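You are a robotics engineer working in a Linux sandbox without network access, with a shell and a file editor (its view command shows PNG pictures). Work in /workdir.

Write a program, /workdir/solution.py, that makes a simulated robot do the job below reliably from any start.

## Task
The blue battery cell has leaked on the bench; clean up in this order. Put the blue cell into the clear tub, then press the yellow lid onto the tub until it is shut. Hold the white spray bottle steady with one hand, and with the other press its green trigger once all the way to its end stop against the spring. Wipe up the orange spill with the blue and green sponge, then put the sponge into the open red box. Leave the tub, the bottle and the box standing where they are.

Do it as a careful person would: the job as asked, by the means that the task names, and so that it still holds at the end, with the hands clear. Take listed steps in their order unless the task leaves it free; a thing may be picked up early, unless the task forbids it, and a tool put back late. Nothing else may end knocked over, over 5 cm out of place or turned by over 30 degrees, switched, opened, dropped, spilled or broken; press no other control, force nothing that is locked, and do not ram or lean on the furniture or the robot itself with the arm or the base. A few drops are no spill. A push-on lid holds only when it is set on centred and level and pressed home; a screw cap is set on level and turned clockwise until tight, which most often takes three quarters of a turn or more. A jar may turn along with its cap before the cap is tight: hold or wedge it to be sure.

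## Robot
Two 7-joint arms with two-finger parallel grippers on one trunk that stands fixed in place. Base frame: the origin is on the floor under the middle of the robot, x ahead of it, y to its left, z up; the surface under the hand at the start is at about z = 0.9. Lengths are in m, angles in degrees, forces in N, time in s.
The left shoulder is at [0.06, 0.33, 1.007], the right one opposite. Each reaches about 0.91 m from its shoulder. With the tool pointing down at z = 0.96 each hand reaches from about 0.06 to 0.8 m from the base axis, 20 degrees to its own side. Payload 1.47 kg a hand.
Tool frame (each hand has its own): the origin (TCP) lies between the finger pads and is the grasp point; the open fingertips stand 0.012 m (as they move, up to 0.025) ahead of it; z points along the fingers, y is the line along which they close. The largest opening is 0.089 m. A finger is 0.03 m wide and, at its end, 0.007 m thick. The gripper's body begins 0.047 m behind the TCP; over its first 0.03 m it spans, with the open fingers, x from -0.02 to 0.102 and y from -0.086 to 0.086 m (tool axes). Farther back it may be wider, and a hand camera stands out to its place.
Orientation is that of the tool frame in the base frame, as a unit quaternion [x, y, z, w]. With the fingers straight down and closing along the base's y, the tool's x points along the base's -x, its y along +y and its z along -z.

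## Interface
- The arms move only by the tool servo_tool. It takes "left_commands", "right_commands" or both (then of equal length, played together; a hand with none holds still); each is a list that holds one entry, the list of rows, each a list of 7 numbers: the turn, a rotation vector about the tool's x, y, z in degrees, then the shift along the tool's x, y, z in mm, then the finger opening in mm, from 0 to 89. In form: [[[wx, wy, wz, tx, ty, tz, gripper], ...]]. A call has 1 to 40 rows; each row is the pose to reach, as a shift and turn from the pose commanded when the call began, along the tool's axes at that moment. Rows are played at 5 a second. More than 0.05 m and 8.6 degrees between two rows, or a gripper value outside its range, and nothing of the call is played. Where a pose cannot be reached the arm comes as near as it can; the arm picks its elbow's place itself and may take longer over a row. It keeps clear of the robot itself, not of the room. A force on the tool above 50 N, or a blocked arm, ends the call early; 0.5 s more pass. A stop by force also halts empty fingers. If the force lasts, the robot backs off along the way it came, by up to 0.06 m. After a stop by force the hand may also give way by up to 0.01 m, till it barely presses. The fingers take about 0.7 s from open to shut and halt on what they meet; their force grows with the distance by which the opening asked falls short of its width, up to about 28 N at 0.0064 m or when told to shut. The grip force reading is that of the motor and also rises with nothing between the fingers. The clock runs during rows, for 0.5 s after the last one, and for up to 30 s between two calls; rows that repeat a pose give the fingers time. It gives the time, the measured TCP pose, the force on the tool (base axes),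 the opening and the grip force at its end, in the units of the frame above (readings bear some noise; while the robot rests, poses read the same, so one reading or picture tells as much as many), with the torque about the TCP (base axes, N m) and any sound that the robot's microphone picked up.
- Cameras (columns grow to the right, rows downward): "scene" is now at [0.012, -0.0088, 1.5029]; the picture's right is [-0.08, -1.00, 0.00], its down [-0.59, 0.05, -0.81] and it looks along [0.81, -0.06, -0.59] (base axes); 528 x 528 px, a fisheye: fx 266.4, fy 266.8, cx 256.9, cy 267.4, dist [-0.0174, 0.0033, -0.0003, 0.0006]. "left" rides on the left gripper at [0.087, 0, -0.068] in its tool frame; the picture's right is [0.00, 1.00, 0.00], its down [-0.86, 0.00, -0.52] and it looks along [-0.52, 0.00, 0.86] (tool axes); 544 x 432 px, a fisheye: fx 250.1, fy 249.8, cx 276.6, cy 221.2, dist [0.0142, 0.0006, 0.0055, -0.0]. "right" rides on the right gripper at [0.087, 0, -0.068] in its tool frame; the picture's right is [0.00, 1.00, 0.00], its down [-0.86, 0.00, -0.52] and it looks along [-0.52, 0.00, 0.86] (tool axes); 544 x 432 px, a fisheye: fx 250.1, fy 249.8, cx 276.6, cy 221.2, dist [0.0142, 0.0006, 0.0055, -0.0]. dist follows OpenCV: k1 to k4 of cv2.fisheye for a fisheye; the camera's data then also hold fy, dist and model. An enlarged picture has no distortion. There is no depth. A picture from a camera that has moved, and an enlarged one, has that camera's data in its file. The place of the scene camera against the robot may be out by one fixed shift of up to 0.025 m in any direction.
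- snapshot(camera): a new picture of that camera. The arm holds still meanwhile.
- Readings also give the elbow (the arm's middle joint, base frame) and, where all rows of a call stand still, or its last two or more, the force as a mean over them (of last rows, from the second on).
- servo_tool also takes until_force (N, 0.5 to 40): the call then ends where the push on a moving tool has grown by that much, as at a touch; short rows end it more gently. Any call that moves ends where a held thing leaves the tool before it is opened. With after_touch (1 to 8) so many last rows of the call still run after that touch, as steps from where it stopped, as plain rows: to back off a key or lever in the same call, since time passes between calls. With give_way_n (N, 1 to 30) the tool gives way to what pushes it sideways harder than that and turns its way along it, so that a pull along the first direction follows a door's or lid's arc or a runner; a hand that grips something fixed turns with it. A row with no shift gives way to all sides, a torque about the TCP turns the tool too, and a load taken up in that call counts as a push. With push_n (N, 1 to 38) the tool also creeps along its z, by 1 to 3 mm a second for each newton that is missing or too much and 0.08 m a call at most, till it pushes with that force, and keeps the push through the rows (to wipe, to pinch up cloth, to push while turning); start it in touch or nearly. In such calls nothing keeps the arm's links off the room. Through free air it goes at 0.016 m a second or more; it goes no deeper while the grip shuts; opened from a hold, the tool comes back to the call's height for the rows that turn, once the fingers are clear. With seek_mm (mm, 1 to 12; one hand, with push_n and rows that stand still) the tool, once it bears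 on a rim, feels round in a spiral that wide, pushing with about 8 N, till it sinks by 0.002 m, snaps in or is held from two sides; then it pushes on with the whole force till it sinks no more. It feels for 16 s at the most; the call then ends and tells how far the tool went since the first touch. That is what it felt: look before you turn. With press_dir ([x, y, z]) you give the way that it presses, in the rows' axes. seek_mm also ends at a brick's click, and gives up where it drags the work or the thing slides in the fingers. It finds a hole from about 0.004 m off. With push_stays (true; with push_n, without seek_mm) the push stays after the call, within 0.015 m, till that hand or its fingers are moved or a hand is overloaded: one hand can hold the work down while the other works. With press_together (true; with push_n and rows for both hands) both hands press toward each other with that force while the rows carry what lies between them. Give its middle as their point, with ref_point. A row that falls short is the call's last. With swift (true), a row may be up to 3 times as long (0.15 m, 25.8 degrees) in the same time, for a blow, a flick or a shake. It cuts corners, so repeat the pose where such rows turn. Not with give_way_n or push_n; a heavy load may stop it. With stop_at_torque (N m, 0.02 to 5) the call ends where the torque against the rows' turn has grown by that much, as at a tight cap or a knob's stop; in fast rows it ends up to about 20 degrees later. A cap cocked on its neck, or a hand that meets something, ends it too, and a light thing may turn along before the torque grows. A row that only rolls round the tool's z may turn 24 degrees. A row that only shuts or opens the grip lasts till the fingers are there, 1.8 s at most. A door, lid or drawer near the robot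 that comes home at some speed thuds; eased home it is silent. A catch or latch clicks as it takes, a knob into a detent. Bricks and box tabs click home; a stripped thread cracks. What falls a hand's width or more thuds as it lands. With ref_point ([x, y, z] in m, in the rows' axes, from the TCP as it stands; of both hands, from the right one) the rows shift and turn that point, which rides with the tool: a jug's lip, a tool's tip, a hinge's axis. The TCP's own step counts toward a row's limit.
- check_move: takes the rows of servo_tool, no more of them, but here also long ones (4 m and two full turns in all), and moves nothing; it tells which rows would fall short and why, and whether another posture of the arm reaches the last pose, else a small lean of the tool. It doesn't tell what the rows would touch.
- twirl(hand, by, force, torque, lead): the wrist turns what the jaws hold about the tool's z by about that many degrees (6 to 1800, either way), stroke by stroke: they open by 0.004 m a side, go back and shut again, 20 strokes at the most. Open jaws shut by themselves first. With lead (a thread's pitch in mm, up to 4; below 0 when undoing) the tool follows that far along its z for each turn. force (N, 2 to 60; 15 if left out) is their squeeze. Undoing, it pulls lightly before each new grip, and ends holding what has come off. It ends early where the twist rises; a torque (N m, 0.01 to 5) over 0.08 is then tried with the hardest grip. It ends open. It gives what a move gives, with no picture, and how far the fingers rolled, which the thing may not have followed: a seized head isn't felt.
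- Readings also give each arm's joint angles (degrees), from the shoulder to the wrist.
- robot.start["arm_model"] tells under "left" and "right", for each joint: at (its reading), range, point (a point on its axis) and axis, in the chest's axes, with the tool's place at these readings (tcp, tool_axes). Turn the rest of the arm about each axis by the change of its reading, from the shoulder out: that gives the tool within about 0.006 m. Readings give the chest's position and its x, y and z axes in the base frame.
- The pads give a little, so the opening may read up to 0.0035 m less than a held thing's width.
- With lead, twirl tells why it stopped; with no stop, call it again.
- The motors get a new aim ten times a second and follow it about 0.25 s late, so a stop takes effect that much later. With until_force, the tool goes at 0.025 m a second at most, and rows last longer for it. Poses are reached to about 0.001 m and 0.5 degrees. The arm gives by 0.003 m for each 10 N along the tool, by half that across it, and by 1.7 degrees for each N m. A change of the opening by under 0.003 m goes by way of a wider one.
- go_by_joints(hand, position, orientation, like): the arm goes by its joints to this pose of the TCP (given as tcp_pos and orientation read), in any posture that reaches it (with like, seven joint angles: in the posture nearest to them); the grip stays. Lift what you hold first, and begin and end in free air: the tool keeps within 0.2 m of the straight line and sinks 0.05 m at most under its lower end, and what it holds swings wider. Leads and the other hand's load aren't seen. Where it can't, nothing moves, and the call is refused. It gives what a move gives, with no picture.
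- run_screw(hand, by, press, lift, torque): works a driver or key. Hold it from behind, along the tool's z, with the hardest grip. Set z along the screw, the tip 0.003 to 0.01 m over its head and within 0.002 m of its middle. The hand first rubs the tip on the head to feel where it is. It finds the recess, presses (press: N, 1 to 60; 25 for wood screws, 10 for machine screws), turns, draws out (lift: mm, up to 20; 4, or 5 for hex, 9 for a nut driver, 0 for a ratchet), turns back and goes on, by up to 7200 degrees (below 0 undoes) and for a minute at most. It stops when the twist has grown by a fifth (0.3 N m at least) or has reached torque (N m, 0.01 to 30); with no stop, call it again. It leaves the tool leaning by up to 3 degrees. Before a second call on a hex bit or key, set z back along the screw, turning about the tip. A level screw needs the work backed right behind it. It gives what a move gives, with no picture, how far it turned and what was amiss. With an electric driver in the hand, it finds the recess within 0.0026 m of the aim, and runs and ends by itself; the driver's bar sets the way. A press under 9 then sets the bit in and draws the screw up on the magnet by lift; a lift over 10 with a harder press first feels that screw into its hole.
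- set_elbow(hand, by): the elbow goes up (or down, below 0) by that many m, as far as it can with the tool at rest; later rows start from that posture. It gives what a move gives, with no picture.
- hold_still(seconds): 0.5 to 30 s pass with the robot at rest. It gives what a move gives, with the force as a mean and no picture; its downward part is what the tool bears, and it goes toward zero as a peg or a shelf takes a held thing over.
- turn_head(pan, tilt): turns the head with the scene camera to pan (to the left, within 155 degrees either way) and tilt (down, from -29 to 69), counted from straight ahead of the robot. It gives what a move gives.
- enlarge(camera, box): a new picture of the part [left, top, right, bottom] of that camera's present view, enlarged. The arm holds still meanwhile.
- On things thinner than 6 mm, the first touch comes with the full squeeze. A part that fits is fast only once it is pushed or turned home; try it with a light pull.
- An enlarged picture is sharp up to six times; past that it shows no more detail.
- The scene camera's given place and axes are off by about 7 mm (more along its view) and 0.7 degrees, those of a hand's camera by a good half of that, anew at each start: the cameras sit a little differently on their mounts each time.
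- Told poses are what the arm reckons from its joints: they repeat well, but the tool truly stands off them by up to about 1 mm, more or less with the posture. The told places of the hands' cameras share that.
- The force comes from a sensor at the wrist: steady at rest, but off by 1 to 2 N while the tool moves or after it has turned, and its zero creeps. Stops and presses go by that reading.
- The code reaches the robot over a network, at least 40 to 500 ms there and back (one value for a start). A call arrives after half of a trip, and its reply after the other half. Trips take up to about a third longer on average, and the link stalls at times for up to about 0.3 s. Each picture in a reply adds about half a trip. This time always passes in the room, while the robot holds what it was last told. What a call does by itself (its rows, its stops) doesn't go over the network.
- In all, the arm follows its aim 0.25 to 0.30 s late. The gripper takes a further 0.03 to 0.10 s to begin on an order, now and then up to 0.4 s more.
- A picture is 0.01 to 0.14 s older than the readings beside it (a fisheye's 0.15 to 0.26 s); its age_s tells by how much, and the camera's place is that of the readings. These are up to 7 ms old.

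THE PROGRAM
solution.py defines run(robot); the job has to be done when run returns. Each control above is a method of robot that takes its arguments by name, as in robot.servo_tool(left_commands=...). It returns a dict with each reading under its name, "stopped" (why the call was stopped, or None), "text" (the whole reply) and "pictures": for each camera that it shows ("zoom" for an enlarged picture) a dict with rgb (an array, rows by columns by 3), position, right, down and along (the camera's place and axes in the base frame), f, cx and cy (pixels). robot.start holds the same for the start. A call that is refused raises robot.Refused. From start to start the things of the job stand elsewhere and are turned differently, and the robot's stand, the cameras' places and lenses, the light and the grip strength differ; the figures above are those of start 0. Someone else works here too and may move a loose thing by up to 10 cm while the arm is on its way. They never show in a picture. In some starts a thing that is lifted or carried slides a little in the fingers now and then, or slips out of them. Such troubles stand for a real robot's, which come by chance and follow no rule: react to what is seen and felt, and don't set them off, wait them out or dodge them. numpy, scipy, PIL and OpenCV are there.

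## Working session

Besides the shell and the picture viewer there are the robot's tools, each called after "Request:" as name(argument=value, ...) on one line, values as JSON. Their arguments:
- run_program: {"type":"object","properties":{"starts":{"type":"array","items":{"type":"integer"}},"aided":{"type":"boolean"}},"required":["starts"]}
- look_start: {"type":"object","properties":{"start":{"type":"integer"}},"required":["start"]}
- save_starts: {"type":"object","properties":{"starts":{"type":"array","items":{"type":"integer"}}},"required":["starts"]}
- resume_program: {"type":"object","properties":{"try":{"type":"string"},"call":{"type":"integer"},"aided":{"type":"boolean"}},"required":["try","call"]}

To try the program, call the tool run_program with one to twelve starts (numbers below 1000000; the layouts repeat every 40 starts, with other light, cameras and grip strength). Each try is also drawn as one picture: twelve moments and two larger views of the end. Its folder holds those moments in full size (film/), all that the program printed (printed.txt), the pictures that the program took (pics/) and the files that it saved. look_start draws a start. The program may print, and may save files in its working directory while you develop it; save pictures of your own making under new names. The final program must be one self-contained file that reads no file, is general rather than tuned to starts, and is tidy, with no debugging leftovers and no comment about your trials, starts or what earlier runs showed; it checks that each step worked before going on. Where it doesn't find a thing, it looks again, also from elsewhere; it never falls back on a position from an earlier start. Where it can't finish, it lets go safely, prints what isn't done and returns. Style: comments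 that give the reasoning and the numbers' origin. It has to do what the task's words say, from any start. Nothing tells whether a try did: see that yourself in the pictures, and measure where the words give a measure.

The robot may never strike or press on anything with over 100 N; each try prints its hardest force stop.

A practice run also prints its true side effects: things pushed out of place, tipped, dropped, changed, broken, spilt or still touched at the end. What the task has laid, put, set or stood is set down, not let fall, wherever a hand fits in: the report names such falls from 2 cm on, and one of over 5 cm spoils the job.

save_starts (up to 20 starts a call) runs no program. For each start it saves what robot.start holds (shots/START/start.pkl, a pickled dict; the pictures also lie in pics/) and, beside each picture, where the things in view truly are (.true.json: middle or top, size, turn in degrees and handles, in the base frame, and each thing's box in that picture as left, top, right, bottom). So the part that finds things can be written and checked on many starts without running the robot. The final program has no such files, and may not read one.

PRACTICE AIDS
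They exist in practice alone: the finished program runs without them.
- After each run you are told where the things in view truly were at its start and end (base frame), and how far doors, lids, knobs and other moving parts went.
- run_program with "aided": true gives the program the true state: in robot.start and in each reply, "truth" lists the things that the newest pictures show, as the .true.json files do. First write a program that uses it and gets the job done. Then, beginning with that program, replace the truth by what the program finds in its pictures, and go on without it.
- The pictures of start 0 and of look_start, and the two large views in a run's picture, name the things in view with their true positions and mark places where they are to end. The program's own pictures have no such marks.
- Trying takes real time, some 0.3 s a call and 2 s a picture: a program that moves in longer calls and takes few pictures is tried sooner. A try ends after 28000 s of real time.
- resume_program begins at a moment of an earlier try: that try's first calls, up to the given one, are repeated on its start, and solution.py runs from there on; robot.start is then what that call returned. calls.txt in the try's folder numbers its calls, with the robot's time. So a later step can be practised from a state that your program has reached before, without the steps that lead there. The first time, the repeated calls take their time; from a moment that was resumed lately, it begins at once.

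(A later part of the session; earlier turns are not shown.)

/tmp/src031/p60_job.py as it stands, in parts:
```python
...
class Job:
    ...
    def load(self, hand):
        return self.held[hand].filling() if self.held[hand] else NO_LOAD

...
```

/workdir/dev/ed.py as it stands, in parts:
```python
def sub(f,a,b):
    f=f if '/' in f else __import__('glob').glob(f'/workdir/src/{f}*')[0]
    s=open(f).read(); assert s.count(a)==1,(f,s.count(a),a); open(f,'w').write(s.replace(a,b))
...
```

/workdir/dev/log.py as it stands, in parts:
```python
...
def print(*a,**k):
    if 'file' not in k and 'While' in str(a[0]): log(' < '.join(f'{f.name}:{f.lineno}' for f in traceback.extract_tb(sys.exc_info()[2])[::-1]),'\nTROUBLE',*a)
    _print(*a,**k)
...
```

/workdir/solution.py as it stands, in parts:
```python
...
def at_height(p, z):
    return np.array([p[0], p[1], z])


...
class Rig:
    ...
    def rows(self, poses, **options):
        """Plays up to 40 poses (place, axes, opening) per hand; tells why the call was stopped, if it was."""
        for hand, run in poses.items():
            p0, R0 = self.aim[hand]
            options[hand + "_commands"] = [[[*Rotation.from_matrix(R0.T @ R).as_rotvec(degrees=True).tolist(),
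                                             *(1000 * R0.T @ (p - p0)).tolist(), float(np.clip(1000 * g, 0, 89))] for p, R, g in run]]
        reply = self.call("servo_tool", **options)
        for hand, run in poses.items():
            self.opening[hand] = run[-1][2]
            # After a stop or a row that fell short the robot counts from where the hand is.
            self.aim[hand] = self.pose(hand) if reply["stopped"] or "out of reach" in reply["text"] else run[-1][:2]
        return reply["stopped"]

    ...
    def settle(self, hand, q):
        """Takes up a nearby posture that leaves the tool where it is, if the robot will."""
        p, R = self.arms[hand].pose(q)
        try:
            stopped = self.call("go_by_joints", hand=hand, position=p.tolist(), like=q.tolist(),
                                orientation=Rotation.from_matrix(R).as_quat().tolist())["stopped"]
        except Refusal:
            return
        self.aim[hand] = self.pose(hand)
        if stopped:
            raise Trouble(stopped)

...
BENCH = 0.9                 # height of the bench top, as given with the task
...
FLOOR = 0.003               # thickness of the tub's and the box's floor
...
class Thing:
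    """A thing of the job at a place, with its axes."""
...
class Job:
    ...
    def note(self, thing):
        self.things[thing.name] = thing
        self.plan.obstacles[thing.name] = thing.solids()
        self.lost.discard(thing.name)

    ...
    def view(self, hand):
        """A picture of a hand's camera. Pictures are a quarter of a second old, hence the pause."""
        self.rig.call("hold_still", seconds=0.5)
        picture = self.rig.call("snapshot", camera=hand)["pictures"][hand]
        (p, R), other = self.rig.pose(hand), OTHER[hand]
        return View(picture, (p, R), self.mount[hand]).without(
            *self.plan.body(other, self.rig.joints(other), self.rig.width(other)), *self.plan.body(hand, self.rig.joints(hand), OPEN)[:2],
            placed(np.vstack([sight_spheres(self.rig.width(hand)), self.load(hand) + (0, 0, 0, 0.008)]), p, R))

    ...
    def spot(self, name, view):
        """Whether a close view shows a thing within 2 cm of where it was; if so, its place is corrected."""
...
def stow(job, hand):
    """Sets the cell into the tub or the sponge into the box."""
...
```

View /tmp/m86.png

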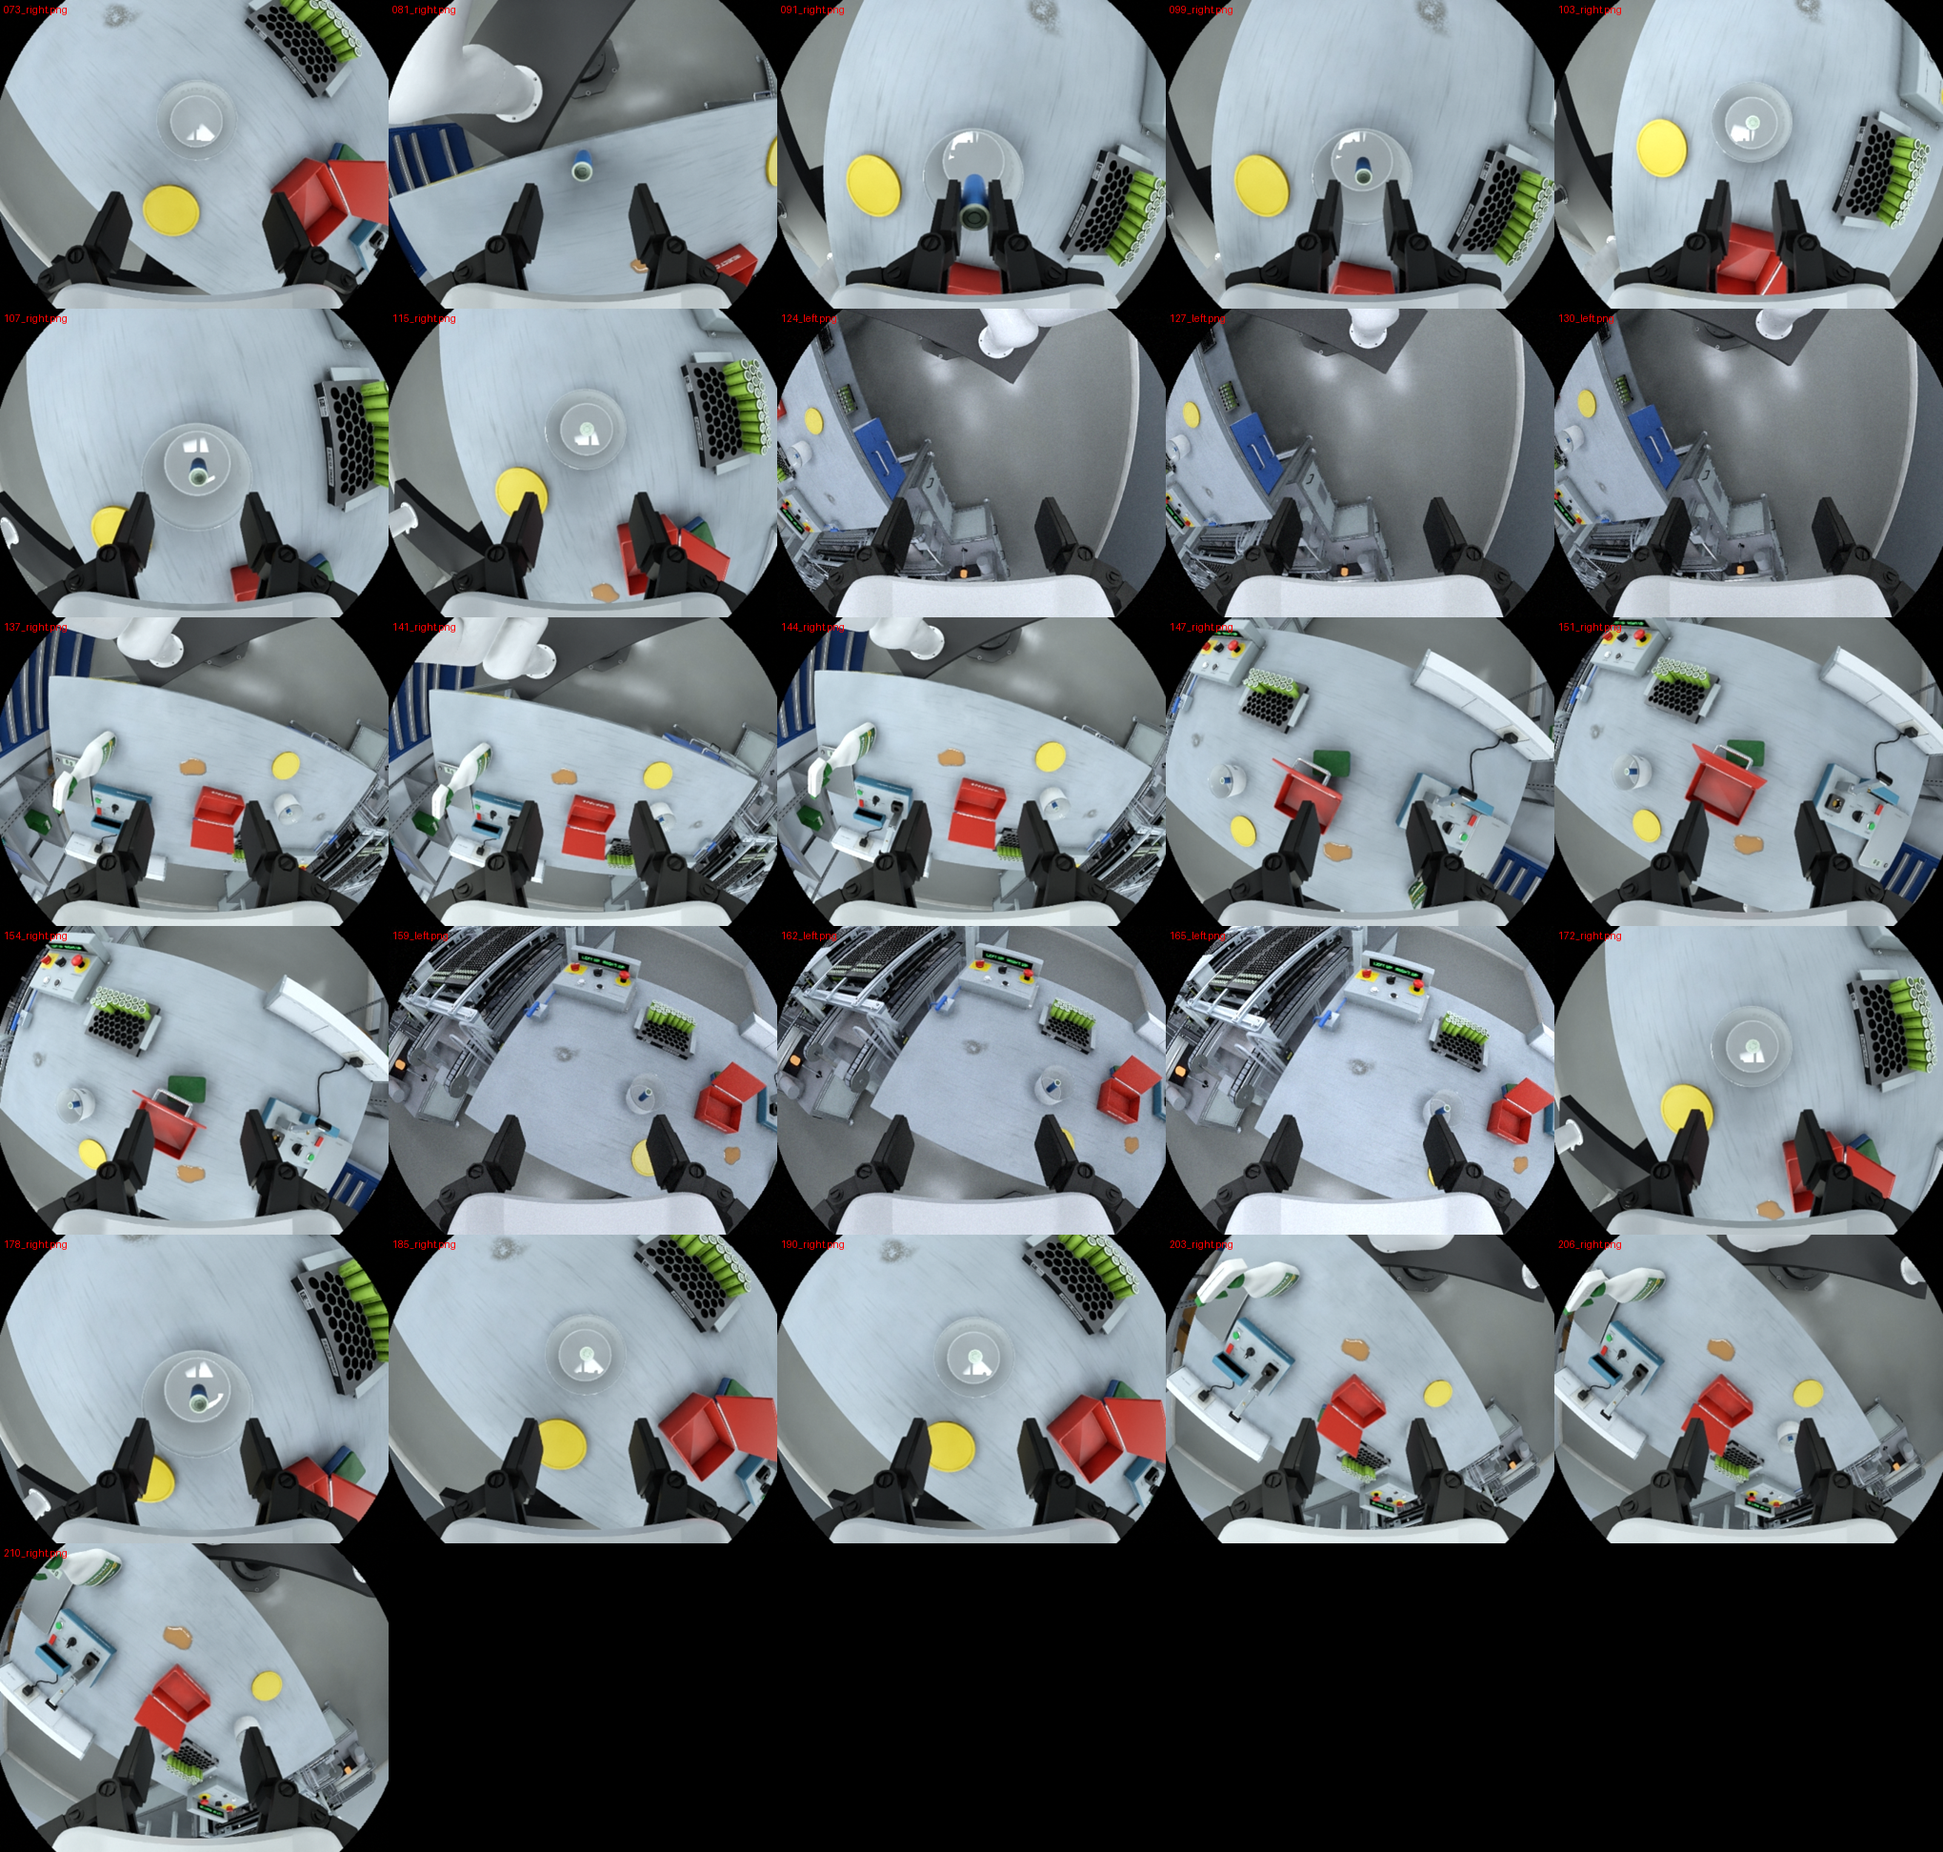

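```bash
cd /workdir; export OMP_NUM_THREADS=1 OPENBLAS_NUM_THREADS=1; grep -n "FLOOR *=\|TUB_HEIGHT *=\|^BENCH" src/*.py; cat src/p00_head.py; grep -n least_squares src/*.py; python3 - <<'E'
import json,numpy as np
for n in (81,91,99,103,107,178):
    j=json.load(open(f'runs/031_start86/pics/{n:03d}_right.json'))
    al,dn,ri=[np.array(j[k]) for k in('along','down','right')]
    x=-0.86*dn-0.52*al; z=-0.52*dn+0.86*al
    x/=np.linalg.norm(x); z/=np.linalg.norm(z)
    tcp=np.array(j['position'])-0.087*x+0.068*z
    u=np.array([0,0,1])-z; u/=np.linalg.norm(u)
    print(n,'tcp',tcp.round(4),'z',z.round(2),'cell if grasp',(tcp-0.07*u+0.012*z-[0,0,0.014]).round(4))
E
cat src/p78_box.py | sed -n 1,114p
```

```text
src/p40_things.py:4:BENCH = 0.9                 # height of the bench top, as given with the task
src/p40_things.py:6:TUB_RADIUS, TUB_HEIGHT = 0.049, 0.082
src/p40_things.py:9:FLOOR = 0.003               # thickness of the tub's and the box's floor
"""Clean up after a leaked battery cell: tub the cell, shut the tub, spray, wipe, bin the sponge."""
import copy

import cv2
import numpy as np
from scipy import ndimage
from scipy.optimize import least_squares
from scipy.sparse.csgraph import dijkstra
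from scipy.spatial.distance import cdist
from scipy.spatial.transform import Rotation


class Trouble(Exception):
    """A step did not go as planned; the message says what was seen or felt."""


class Refusal(Trouble):
    """The robot refused a call, and nothing moved."""


src/p00_head.py:7:from scipy.optimize import least_squares
81 tcp [ 0.2556 -0.3587  1.0269] z [-0.17  0.29 -0.94] cell if grasp [ 0.2474 -0.3449  0.9327]
91 tcp [ 0.7395 -0.2056  1.0559] z [ 0.18  0.3  -0.94] cell if grasp [ 0.7479 -0.1913  0.9618]
99 tcp [ 0.7388 -0.2051  1.0561] z [ 0.18  0.3  -0.94] cell if grasp [ 0.7474 -0.1911  0.962 ]
103 tcp [ 0.7091 -0.2541  1.1072] z [ 0.19  0.31 -0.93] cell if grasp [ 0.718  -0.2395  1.0132]
107 tcp [ 0.7278 -0.2106  1.0408] z [ 0.3   0.18 -0.94] cell if grasp [ 0.7418 -0.2021  0.9467]
178 tcp [ 0.7264 -0.2067  1.0406] z [ 0.33  0.09 -0.94] cell if grasp [ 0.7422 -0.2023  0.9464]

# ---------------------------------------------------------------- the sponge into the box

# Across the sponge's width the fingers have no room to open in the box. So the other hand takes it
# over across its thickness: from an end or a corner (degrees round from a long side, and where the
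# pads' middle lies on it).
THICKNESS_GRIPS = [(90, -0.039, 0.0), (55, -0.033, 0.020), (30, -0.027, 0.021)]
HALF_TURNS = [np.eye(3), turn(0, 180), turn(1, 180), turn(2, 180)]      # these leave its shape as it is


def boxing_grips(job, hand):
    """The grips across the thickness, in the sponge's axes, with what it costs this hand to box it so."""
    options = []
    for angle, x, y in THICKNESS_GRIPS:
        for roll in (90, -90):
            R = tool(angle - 90, 90, roll)
            grip = np.array([x, y, 0]) - 0.012 * R[:, 2], R
            options.append((stow_cost(job, hand, in_hand("sponge", grip)), grip))
    return options


def choose_meeting(job, giver, offers):
    """The grip, of those offered with their costs, and the pose of the sponge in which both hands
    can hold it, low over the bench in front of the robot and with the fingers leaning toward each other."""
    taker, held, random = OTHER[giver], job.held[giver], np.random.default_rng(0)
    fist = placed(hand_spheres(job.rig.opening[giver]), -held.R.T @ held.p, held.R.T)
    options = []
    for cost, (p, R) in sorted(offers, key=lambda offer: offer[0]):
        for flip in HALF_TURNS:
            grip = flip @ p, flip @ R
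            taken = in_hand("sponge", grip)
            wide = openings(taken)[0]
            room = min(gap(placed(hand_spheres(opening), *grip), fist) for opening in openings(taken)[:2])
            if room < 0.003 or cost >= min(options, default=(np.inf,))[0] - 1:
                continue
            places = random.uniform((0.3, -0.15, BENCH + 0.1), (0.5, 0.15, BENCH + 0.35), (3000, 3))
            axes = Rotation.random(3000, random).as_matrix()
            (p1, R1), (p2, R2) = holding(held, places, axes), holding(taken, places, axes)
            across = np.array([0.3, -1 if giver == "left" else 1, -0.5])
            awkward = (2 - R1[:, :, 2] @ unit(across) - R2[:, :, 2] @ unit(across * (1, -1, 1)) + 3 * (places[:, 2] - BENCH - 0.1)
                       + np.maximum(0, 1 - room / 0.01) + np.where(job.bench.inside(places) > 0.03, cost, np.inf))
            for total, i, postures in job.plan.reach(giver, [(p1, R1), (p1 - 0.06 * R1[:, :, 2], R1)], OPEN, awkward, job.load(giver), other=None, keep=6):
                other = np.concatenate(job.plan.body(giver, postures[0], job.rig.opening[giver]))
                run = [(p2[i], R2[i]), (p2[i] - 0.06 * R2[i, :, 2], R2[i])]
                for more, _, _ in job.plan.reach(taker, run, wide, other=other, keep=1):
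                    options.append((total + more, len(options), postures[0], grip))
    return first(sorted(options), "place where both hands can hold the sponge")[2:]


def hand_over(job, giver, offers):
    taker, held = OTHER[giver], job.held[giver]
    job.park(taker)
    posture, grip = choose_meeting(job, giver, offers)
    job.go(giver, [(0, 0, [posture])], "to the other hand")
    job.check_hold(giver)
    p, R = job.rig.pose(giver)
    job.note(Thing("sponge", p + R @ held.p, R @ held.R))
    sponge, (wide, squeeze, _) = job.things["sponge"], openings(in_hand("sponge", grip))
    there, axes = sponge.p + sponge.R @ grip[0], sponge.R @ grip[1]
    try:
        job.rig.fingers(taker, wide)
        job.go(taker, job.plan.reach(taker, [(there, axes), (there - 0.06 * axes[:, 2], axes)], wide, skip=("sponge",)), "to the sponge")
        # Between the pads the sponge may have slid or turned.
        views = [job.view(taker)]
        seen = fit(sponge, views, [0, 2, 4], axes=R)
        if match(seen, views) > max(match(sponge, views) + 0.15, ENOUGH["sponge"]):
            job.note(seen)
            there, axes = seen.p + seen.R @ grip[0], seen.R @ grip[1]
        job.check_hold(giver)
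        job.rig.move(taker, (there - 0.05 * axes[:, 2], axes), there, until_force=5)
        job.take(taker, "sponge", squeeze)
        if not job.holds(taker):
            job.held[taker] = None
            job.rig.fingers(taker, wide)
            job.rig.move(taker, there - 0.06 * axes[:, 2])
            raise Trouble("the other hand did not get hold of the sponge")
    finally:
        job.plan.obstacles.pop("sponge", None)
    job.rig.fingers(giver, OPEN)
    job.held[giver] = None
    job.rig.move(giver, p - 0.06 * R[:, 2], speed=0.08)
    job.check_hold(taker)
    job.park(giver)


def sponge_in_box(job, view):
    """Whether a view from above has at least 12 square cm of the sponge's colours, half of its
    smallest face, in the box's opening, with no more than a tenth of that patch beyond the walls."""
    box = job.things["box"]
    places = sheet(box.middle(), 0.14, 0.002)
    patches, _ = ndimage.label(blur(sum(view.sample(places, "blue", "green")), 1) > 0.4)
    within = (np.abs((places - box.p) @ box.R)[..., :2] < (0.078, 0.053)).all(-1)
    sponge = np.isin(patches, patches[within]) & (patches > 0)
    return (sponge & within).sum() > max(300, 0.9 * sponge.sum())


def box_the_sponge(job):
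    if not job.holder("sponge"):
        if sponge_in_box(job, job.inspect("box")):
            return
        fetch_sponge(job, lambda hand, held: float(hand == job.nearer(job.things["box"].p)))
    offers = {hand: boxing_grips(job, hand) for hand in HANDS}
    best = {hand: min(cost for cost, _ in offers[hand]) for hand in HANDS}
    for _ in range(2):
        hand = job.holder("sponge")
        taker, held = OTHER[hand], job.held[hand]
        if stow_cost(job, hand, held) + 6 * (not by_thickness(held)) <= min(best[taker] + 1, best[hand] + 3):
            break
        # If only this hand gets to the box, the other takes the sponge in any way and hands it back.
        hand_over(job, hand, offers[taker] if best[taker] + 1 <= best[hand] + 3 else [(0.0, grip) for _, grip in offers[taker]])
    hand = job.holder("sponge")
    stow(job, hand)
    if not sponge_in_box(job, job.inspect("box", hand)):
        raise Trouble("the sponge is not in the box")
```

```bash
cd /workdir; export OMP_NUM_THREADS=1 OPENBLAS_NUM_THREADS=1; cat dev/ed.py | head -20; python3 - <<'E'
import sys; sys.path.insert(0,'dev')
from ed import *
sub('p00','from scipy.optimize import least_squares\n','')
sub('p70','''            stow(job, hand)
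            if not job.spot("cell"''','''            stow(job, hand)
            cell = job.things["cell"]      # once let go, it sinks to the floor: at most half its 65 mm over it
            job.note(Thing("cell", at_height(cell.p, min(cell.p[2], BENCH + FLOOR + 0.0325)), cell.R))
            if not job.spot("cell"''')
E
cat src/p*.py > solution.py; python3 -c "import solution; print('ok')"; python3 -m pyflakes solution.py 2>&1 | head; diff solution.py runs/031_start86/solution.py; grep -n -A3 "def at_height" solution.py
```

```text
def sub(f,a,b):
    f=f if '/' in f else __import__('glob').glob(f'/workdir/src/{f}*')[0]
    s=open(f).read(); assert s.count(a)==1,(f,s.count(a),a); open(f,'w').write(s.replace(a,b))
def between(f,a,z,b):
    """replace from marker a up to (not including) marker z"""
    f=f if '/' in f else __import__('glob').glob(f'/workdir/src/{f}*')[0]
    s=open(f).read(); i=s.index(a); j=s.index(z,i+1) if z else len(s); open(f,'w').write(s[:i]+b+s[j:])
ok
python3.13: No module named pyflakes
6a7
> from scipy.optimize import least_squares
1694,1695d1694
<             cell = job.things["cell"]      # once let go, it sinks to the floor: at most half its 65 mm over it
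<             job.note(Thing("cell", at_height(cell.p, min(cell.p[2], BENCH + FLOOR + 0.0325)), cell.R))
47:def at_height(p, z):
48-    return np.array([p[0], p[1], z])
49-
50-
```

```bash
cd /workdir; python3 - <<'E'
import sys; sys.path.insert(0,'dev')
from ed import *
sub('p70','# once let go, it sinks to the floor: at most half its 65 mm over it','# once let go it sinks, till its middle is at most half its length over the floor')
E
cat src/p*.py > solution.py; python3 - <<'E'
import ast,re
s=open('/workdir/solution.py').read(); t=ast.parse(s)
names=[n.name for n in ast.walk(t) if isinstance(n,(ast.FunctionDef,ast.ClassDef))]
for n in t.body:
    if isinstance(n,ast.Assign): names+=[x.id for tt in n.targets for x in ast.walk(tt) if isinstance(x,ast.Name)]
    if isinstance(n,(ast.Import,ast.ImportFrom)): names+=[a.asname or a.name for a in n.names]
print('unused',[n for n in names if len(re.findall(r'\b'+n+r'\b',s))<2])
E
grep -n -i "print(\|open(\|trial\|debug\|truth\|layout\|start [0-9]\|TODO" solution.py; wc -l solution.py; cp -r src /tmp/src032
```

```text
unused ['__missing__']
2086:    print(f"The trigger went {1000 * (apart - touch):.0f} mm, to its stop at {force:.0f} N.")
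2454:            print(f"While trying to {what}: {trouble}")
2470:    todo = list(STEPS)
2471:    while todo and persist(job, *todo[0]):
2472:        todo.pop(0)
2474:    print("Not done: " + "; ".join(what for what, _ in todo) if todo else "All done.")
2474 solution.py
```

Request:
run_program(starts=[126,44,49,56,65,76], aided=false)

```text
start 126: the program ran to its end; ended at 967 s after 391 calls; force stops 0; side effects: none; picture: runs/032_start126/film.png
truly, at the start (base frame, m): battery cell middle [0.245, -0.347, 0.932], turned -35.0 degrees; sample tub middle [0.74, -0.201, 0.941], turned 72.0 degrees; spray bottle middle [0.224, -0.632, 1.035], turned 118.0 degrees; spray bottle trigger middle [0.241, -0.665, 1.125], turned to -0.0 degrees (shut 0.0, open 20.0); reject box middle [0.595, -0.424, 0.93], turned -138.0 degrees; tub lid middle [0.58, -0.155, 0.905], turned -135.0 degrees
truly, at the end (base frame, m): sample tub middle [0.74, -0.201, 0.941], turned 71.0 degrees; spray bottle middle [0.226, -0.634, 1.035], turned 117.0 degrees; spray bottle trigger middle [0.243, -0.667, 1.125], turned to -0.0 degrees (shut 0.0, open 20.0); cleaning sponge middle [0.597, -0.433, 0.936]; reject box middle [0.595, -0.424, 0.93], turned -138.0 degrees
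truly, parts that move: spray bottle trigger turns from 0 (shut) to 20 (open) degrees: -0 at the start, -0 to 20 on the way, -0 at the end; contact arm turns from 0 (shut) to 108 (open) degrees: 108 at the start, 108 to 108 on the way, 108 at the end; reject box lid turns from 0 (shut) to 105 (open) degrees: 105 at the start, 105 to 105 on the way, 105 at the end; mode dial turns from -55 (shut) to 55 (open) degrees: -0 at the start, -0 to -0 on the way, -0 at the end; start button slides from 0 (shut) to 4 (open) mm: -0 at the start, -0 to -0 on the way, -0 at the end; analyser power switch turns from 9 (shut) to -9 (open) degrees: 9 at the start, 9 to 9 on the way, 9 at the end; sprung contact pin slides from 0 (shut) to 3 (open) mm: -0 at the start, -0 to -0 on the way, -0 at the end; upper bench drawer slides from 0 (shut) to 290 (open) mm: 0 at the start, 0 to 0 on the way, 0 at the end
While trying to put the cell into the tub: stopped in row 19 (right hand): the held thing left the tool; the commanded pose is now the measured one
The trigger went 15 mm, to its stop at 17 N.
All done.

start 44: the program ran to its end; ended at 660 s after 261 calls; force stops 0; side effects: none; picture: runs/032_start44/film.png
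truly, at the start (base frame, m): battery cell middle [0.525, 0.083, 0.932], turned 62.0 degrees; sample tub middle [0.725, 0.225, 0.941], turned 5.0 degrees; spray bottle middle [0.543, -0.425, 1.035], turned 73.0 degrees; spray bottle trigger middle [0.532, -0.461, 1.125], turned to -0.0 degrees (shut 0.0, open 20.0); cleaning sponge middle [0.663, 0.062, 0.916]; reject box middle [0.822, -0.037, 0.93], turned 148.0 degrees; tub lid middle [0.47, 0.25, 0.905], turned -90.0 degrees
truly, at the end (base frame, m): sample tub middle [0.721, 0.227, 0.941], turned 6.0 degrees; spray bottle middle [0.545, -0.426, 1.035], turned 73.0 degrees; spray bottle trigger middle [0.534, -0.461, 1.125], turned to -0.0 degrees (shut 0.0, open 20.0); cleaning sponge middle [0.806, -0.019, 0.936]; reject box middle [0.822, -0.037, 0.93], turned 148.0 degrees
truly, parts that move: spray bottle trigger turns from 0 (shut) to 20 (open) degrees: -0 at the start, -0 to 20 on the way, -0 at the end; sprung contact pin slides from 0 (shut) to 3 (open) mm: -0 at the start, -0 to -0 on the way, -0 at the end; contact arm turns from 0 (shut) to 108 (open) degrees: 108 at the start, 108 to 108 on the way, 108 at the end; reject box lid turns from 0 (shut) to 105 (open) degrees: 105 at the start, 105 to 105 on the way, 105 at the end; mode dial turns from -55 (shut) to 55 (open) degrees: -0 at the start, -0 to -0 on the way, -0 at the end; start button slides from 0 (shut) to 4 (open) mm: -0 at the start, -0 to -0 on the way, -0 at the end; analyser power switch turns from 9 (shut) to -9 (open) degrees: 9 at the start, 9 to 9 on the way, 9 at the end; upper bench drawer slides from 0 (shut) to 290 (open) mm: 0 at the start, 0 to 0 on the way, 0 at the end
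The trigger went 17 mm, to its stop at 16 N.
All done.

start 49: the program ran to its end; ended at 686 s after 299 calls; force stops 0; side effects: none; picture: runs/032_start49/film.png
truly, at the start (base frame, m): battery cell middle [0.548, 0.186, 0.932], turned -174.0 degrees; sample tub middle [0.665, 0.376, 0.941], turned 125.0 degrees; spray bottle middle [0.521, -0.428, 1.035], turned -14.0 degrees; spray bottle trigger middle [0.486, -0.419, 1.125], turned to -0.0 degrees (shut 0.0, open 20.0); cleaning sponge middle [0.468, -0.184, 0.916]; reject box middle [0.693, 0.072, 0.93], turned -170.0 degrees; reject box lid middle [0.706, 0.003, 1.015], turned to 105.0 degrees (shut 0.0, open 105.0); tub lid middle [0.47, 0.25, 0.905], turned -90.0 degrees
truly, at the end (base frame, m): sample tub middle [0.66, 0.381, 0.941], turned 124.0 degrees; spray bottle middle [0.522, -0.428, 1.035], turned -12.0 degrees; spray bottle trigger middle [0.486, -0.42, 1.125], turned to -0.0 degrees (shut 0.0, open 20.0); cleaning sponge middle [0.673, 0.065, 0.936]; reject box middle [0.693, 0.072, 0.93], turned -170.0 degrees
truly, parts that move: spray bottle trigger turns from 0 (shut) to 20 (open) degrees: -0 at the start, -0 to 20 on the way, -0 at the end; reject box lid turns from 0 (shut) to 105 (open) degrees: 105 at the start, 105 to 105 on the way, 105 at the end; sprung contact pin slides from 0 (shut) to 3 (open) mm: -0 at the start, -0 to -0 on the way, -0 at the end; contact arm turns from 0 (shut) to 108 (open) degrees: 108 at the start, 108 to 108 on the way, 108 at the end; mode dial turns from -55 (shut) to 55 (open) degrees: -0 at the start, -0 to -0 on the way, -0 at the end; start button slides from 0 (shut) to 4 (open) mm: -0 at the start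, -0 to -0 on the way, -0 at the end; analyser power switch turns from 9 (shut) to -9 (open) degrees: 9 at the start, 9 to 9 on the way, 9 at the end; upper bench drawer slides from 0 (shut) to 290 (open) mm: 0 at the start, 0 to 0 on the way, 0 at the end
The trigger went 13 mm, to its stop at 16 N.
All done.

start 56: the program ran to its end; ended at 656 s after 402 calls; force stops 1, the hardest at 55 N; side effects: stray cell on the floor; pad was laid on the spill, not wiped over it; picture: runs/032_start56/film.png
truly, at the start (base frame, m): battery cell middle [0.445, 0.104, 0.932], turned -138.0 degrees; sample tub middle [0.579, 0.361, 0.941], turned 116.0 degrees; spray bottle middle [0.38, -0.353, 1.035], turned 173.0 degrees; spray bottle trigger middle [0.417, -0.357, 1.125], turned to -0.0 degrees (shut 0.0, open 20.0); cleaning sponge middle [0.578, -0.221, 0.916]; reject box middle [0.615, 0.098, 0.93], turned 171.0 degrees; reject box lid middle [0.604, 0.029, 1.015], turned to 105.0 degrees (shut 0.0, open 105.0); tub lid middle [0.42, 0.25, 0.905], turned -90.0 degrees; contact arm middle [0.776, -0.2, 1.075], turned to 108.0 degrees (shut 0.0, open 108.0)
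truly, at the end (base frame, m): sample tub middle [0.579, 0.361, 0.941], turned 116.0 degrees; spray bottle middle [0.38, -0.353, 1.035], turned 173.0 degrees; spray bottle trigger middle [0.417, -0.357, 1.125], turned to -0.0 degrees (shut 0.0, open 20.0); cleaning sponge middle [0.578, -0.221, 0.916]; reject box middle [0.615, 0.098, 0.93], turned 171.0 degrees
truly, parts that move: spray bottle trigger turns from 0 (shut) to 20 (open) degrees: -0 at the start, -0 to -0 on the way, -0 at the end; reject box lid turns from 0 (shut) to 105 (open) degrees: 105 at the start, 105 to 105 on the way, 105 at the end; contact arm turns from 0 (shut) to 108 (open) degrees: 108 at the start, 108 to 108 on the way, 108 at the end; sprung contact pin slides from 0 (shut) to 3 (open) mm: -0 at the start, -0 to -0 on the way, -0 at the end; mode dial turns from -55 (shut) to 55 (open) degrees: -0 at the start, -0 to -0 on the way, -0 at the end; start button slides from 0 (shut) to 4 (open) mm: -0 at the start, -0 to -0 on the way, -0 at the end; analyser power switch turns from 9 (shut) to -9 (open) degrees: 9 at the start, 9 to 9 on the way, 9 at the end; bench scale tare button slides from 0 (shut) to 2 (open) mm: -0 at the start, -0 to -0 on the way, -0 at the end
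While trying to look over the bench: not found: bottle
While trying to put the cell into the tub: stopped (left hand): the held thing left the tool; the commanded pose is now the measured one
While trying to put the cell into the tub: stopped in row 4 (left hand): the force on the tool passed its limit at 55 N (the readings are from after the stop); the commanded pose is now the measured one
While trying to put the cell into the tub: there is no way to take the cell
While trying to put the cell into the tub: there is no way to take the cell
While trying to put the cell into the tub: there is no way to take the cell
While trying to put the cell into the tub: there is no way to take the cell
While trying to put the cell into the tub: there is no way to take the cell
While trying to put the cell into the tub: there is no way to take the cell
While trying to put the cell into the tub: there is no way to take the cell
While trying to put the cell into the tub: there is no way to take the cell
Not done: put the cell into the tub; shut the tub; spray once; wipe up the spill; put the sponge into the box

start 65: the program ran to its end; ended at 634 s after 279 calls; force stops 0; side effects: none; picture: runs/032_start65/film.png
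truly, at the start (base frame, m): battery cell middle [0.379, 0.07, 0.932], turned -27.0 degrees; sample tub middle [0.56, 0.083, 0.941], turned -147.0 degrees; spray bottle middle [0.337, -0.457, 1.035], turned -78.0 degrees; spray bottle trigger middle [0.33, -0.421, 1.125], turned to -0.0 degrees (shut 0.0, open 20.0); cleaning sponge middle [0.593, -0.257, 0.916]; reject box middle [0.872, -0.049, 0.93], turned 60.0 degrees; tub lid middle [0.42, 0.2, 0.905], turned -90.0 degrees
truly, at the end (base frame, m): sample tub middle [0.562, 0.09, 0.941], turned -148.0 degrees; spray bottle middle [0.337, -0.457, 1.035], turned -81.0 degrees; spray bottle trigger middle [0.331, -0.421, 1.125], turned to -0.0 degrees (shut 0.0, open 20.0); cleaning sponge middle [0.885, -0.059, 0.936]; reject box middle [0.872, -0.049, 0.93], turned 60.0 degrees
truly, parts that move: spray bottle trigger turns from 0 (shut) to 20 (open) degrees: -0 at the start, -0 to 20 on the way, -0 at the end; contact arm turns from 0 (shut) to 108 (open) degrees: 108 at the start, 108 to 108 on the way, 108 at the end; mode dial turns from -55 (shut) to 55 (open) degrees: -0 at the start, -0 to -0 on the way, -0 at the end; start button slides from 0 (shut) to 4 (open) mm: -0 at the start, -0 to -0 on the way, -0 at the end; analyser power switch turns from 9 (shut) to -9 (open) degrees: 9 at the start, 9 to 9 on the way, 9 at the end; bench scale tare button slides from 0 (shut) to 2 (open) mm: -0 at the start, -0 to -0 on the way, -0 at the end; reject box lid turns from 0 (shut) to 105 (open) degrees: 105 at the start, 105 to 105 on the way, 105 at the end; sprung contact pin slides from 0 (shut) to 3 (open) mm: -0 at the start, -0 to -0 on the way, -0 at the end
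The trigger went 15 mm, to its stop at 17 N.
All done.

start 76: the program ran to its end; ended at 1013 s after 426 calls; force stops 0; side effects: none; picture: runs/032_start76/film.png
truly, at the start (base frame, m): battery cell middle [0.461, -0.016, 0.932], turned 161.0 degrees; sample tub middle [0.602, 0.374, 0.941], turned -125.0 degrees; spray bottle middle [0.386, -0.496, 1.035], turned 79.0 degrees; spray bottle trigger middle [0.379, -0.531, 1.125], turned to -0.0 degrees (shut 0.0, open 20.0); cleaning sponge middle [0.596, -0.26, 0.916]; reject box middle [0.858, -0.086, 0.93], turned 64.0 degrees; tub lid middle [0.42, 0.2, 0.905], turned -90.0 degrees; contact arm middle [0.776, -0.25, 1.075], turned to 108.0 degrees (shut 0.0, open 108.0)
truly, at the end (base frame, m): sample tub middle [0.596, 0.381, 0.941], turned -127.0 degrees; spray bottle middle [0.387, -0.492, 1.035], turned 79.0 degrees; spray bottle trigger middle [0.379, -0.527, 1.125], turned to -0.0 degrees (shut 0.0, open 20.0); cleaning sponge middle [0.839, -0.113, 0.951]; reject box middle [0.86, -0.084, 0.93], turned 62.0 degrees
truly, parts that move: spray bottle trigger turns from 0 (shut) to 20 (open) degrees: -0 at the start, -0 to 20 on the way, -0 at the end; contact arm turns from 0 (shut) to 108 (open) degrees: 108 at the start, 108 to 108 on the way, 108 at the end; mode dial turns from -55 (shut) to 55 (open) degrees: -0 at the start, -0 to -0 on the way, -0 at the end; start button slides from 0 (shut) to 4 (open) mm: -0 at the start, -0 to -0 on the way, -0 at the end; analyser power switch turns from 9 (shut) to -9 (open) degrees: 9 at the start, 9 to 9 on the way, 9 at the end; bench scale tare button slides from 0 (shut) to 2 (open) mm: -0 at the start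, -0 to -0 on the way, -0 at the end; reject box lid turns from 0 (shut) to 105 (open) degrees: 105 at the start, 104.5 to 105 on the way, 105 at the end; sprung contact pin slides from 0 (shut) to 3 (open) mm: -0 at the start, -0 to -0 on the way, -0 at the end
The trigger went 15 mm, to its stop at 16 N.
While trying to put the sponge into the box: the sponge is not in the box
While trying to put the sponge into the box: there is no way to drag the sponge
While trying to put the sponge into the box: there is no way to drag the sponge
While trying to put the sponge into the box: there is no way to drag the sponge
While trying to put the sponge into the box: there is no way to drag the sponge
All done.
```

```bash
cd /workdir; cp solution.py /tmp/solution032.py; grep -n "" runs/032_start56/calls.txt | sed -n 95,175p | cut -d: -f2 | paste -sd' ' | sed 's/servo_tool/st/g; s/hold_still/hs/g; s/go_by_joints/gj/g'; python3 - <<'E'
from PIL import Image, ImageDraw
import glob
fs=sorted(glob.glob('runs/032_start56/pics/*t.png'))
print([f.split('/')[-1][:5] for f in fs])
fs=fs[26:56]
W,H=340,270
im=Image.new('RGB',(W*6,H*((len(fs)+5)//6)))
for i,f in enumerate(fs):
    a=Image.open(f).resize((W,H)); ImageDraw.Draw(a).text((4,4),f.split('/')[-1],fill=(255,0,0))
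    im.paste(a,(W*(i%6),H*(i//6)))
im.save('/tmp/m56.png'); print(im.size)
E
```

```text
95 188.9 s gj 96 190.2 s st 97 192.7 s st 98 193.8 s hs 99 193.9 s snapshot 100 197.7 s st 101 200.2 s st 102 201.4 s gj 103 202.5 s st 104 203.4 s gj 105 204.5 s hs 106 204.6 s snapshot 107 205.8 s st 108 208.4 s st 109 209.6 s st 110 211.1 s st 111 213.1 s st 112 213.9 s gj 113 215.5 s hs 114 216.5 s st 115 218.6 s st 116 219.8 s gj 117 222.2 s st 118 223.4 s gj 119 225.7 s st 120 226.8 s gj 121 228.9 s st 122 230.1 s gj 123 231.7 s st 124 232.8 s gj 125 234.6 s st 126 235.8 s gj 127 237.4 s st 128 238.5 s gj 129 240.2 s st 130 241.3 s gj 131 242.3 s hs 132 242.4 s snapshot 133 243.8 s st 134 244.9 s hs 135 245.0 s snapshot 136 246.4 s st 137 247.5 s hs 138 247.6 s snapshot 139 249.9 s st 140 251.2 s gj 141 253.4 s st 142 254.7 s gj 143 255.8 s hs 144 255.9 s snapshot 145 257.3 s st 146 258.6 s hs 147 258.6 s snapshot 148 260.0 s st 149 261.1 s hs 150 261.2 s snapshot 151 269.3 s st 152 270.2 s gj 153 271.3 s hs 154 271.6 s snapshot 155 273.0 s st 156 274.1 s hs 157 274.1 s snapshot 158 275.5 s st 159 276.6 s hs 160 276.7 s snapshot 161 284.4 s st 162 285.6 s gj 163 286.7 s hs 164 286.8 s snapshot 165 288.2 s st 166 289.3 s hs 167 289.3 s snapshot 168 291.5 s st 169 292.6 s hs 170 292.7 s snapshot 171 297.9 s st 172 299.1 s gj 173 302.0 s st 174 303.1 s gj 175 304.0 s st
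['000_l', '000_r', '009_l', '012_l', '016_l', '025_r', '029_r', '032_r', '041_l', '044_l', '048_l', '052_r', '055_r', '059_r', '070_l', '073_l', '077_l', '081_r', '084_r', '087_r', '093_l', '096_l', '100_l', '104_r', '107_r', '110_r', '117_l', '125_l', '154_r', '158_r', '161_r', '167_l', '171_l', '174_l', '178_r', '182_r', '185_r', '189_l', '193_l', '196_l', '205_l', '213_l', '216_l', '221_l', '225_l', '229_l', '250_l', '253_l', '256_l', '259_r', '262_r', '265_r', '269_l', '272_l', '275_l', '279_r', '282_r', '286_r', '295_l', '300_l', '304_l', '313_l', '316_l', '320_l', '327_r', '330_r', '333_r', '340_l', '343_l', '346_l', '349_r', '352_r', '355_r', '363_l', '367_l', '371_l', '389_r', '392_r', '395_r', '399_l', '402_l', '405_l', '410_l', '413_l', '416_l', '421_r', '424_r', '427_r', '435_l', '439_l']
(2040, 1350)
```

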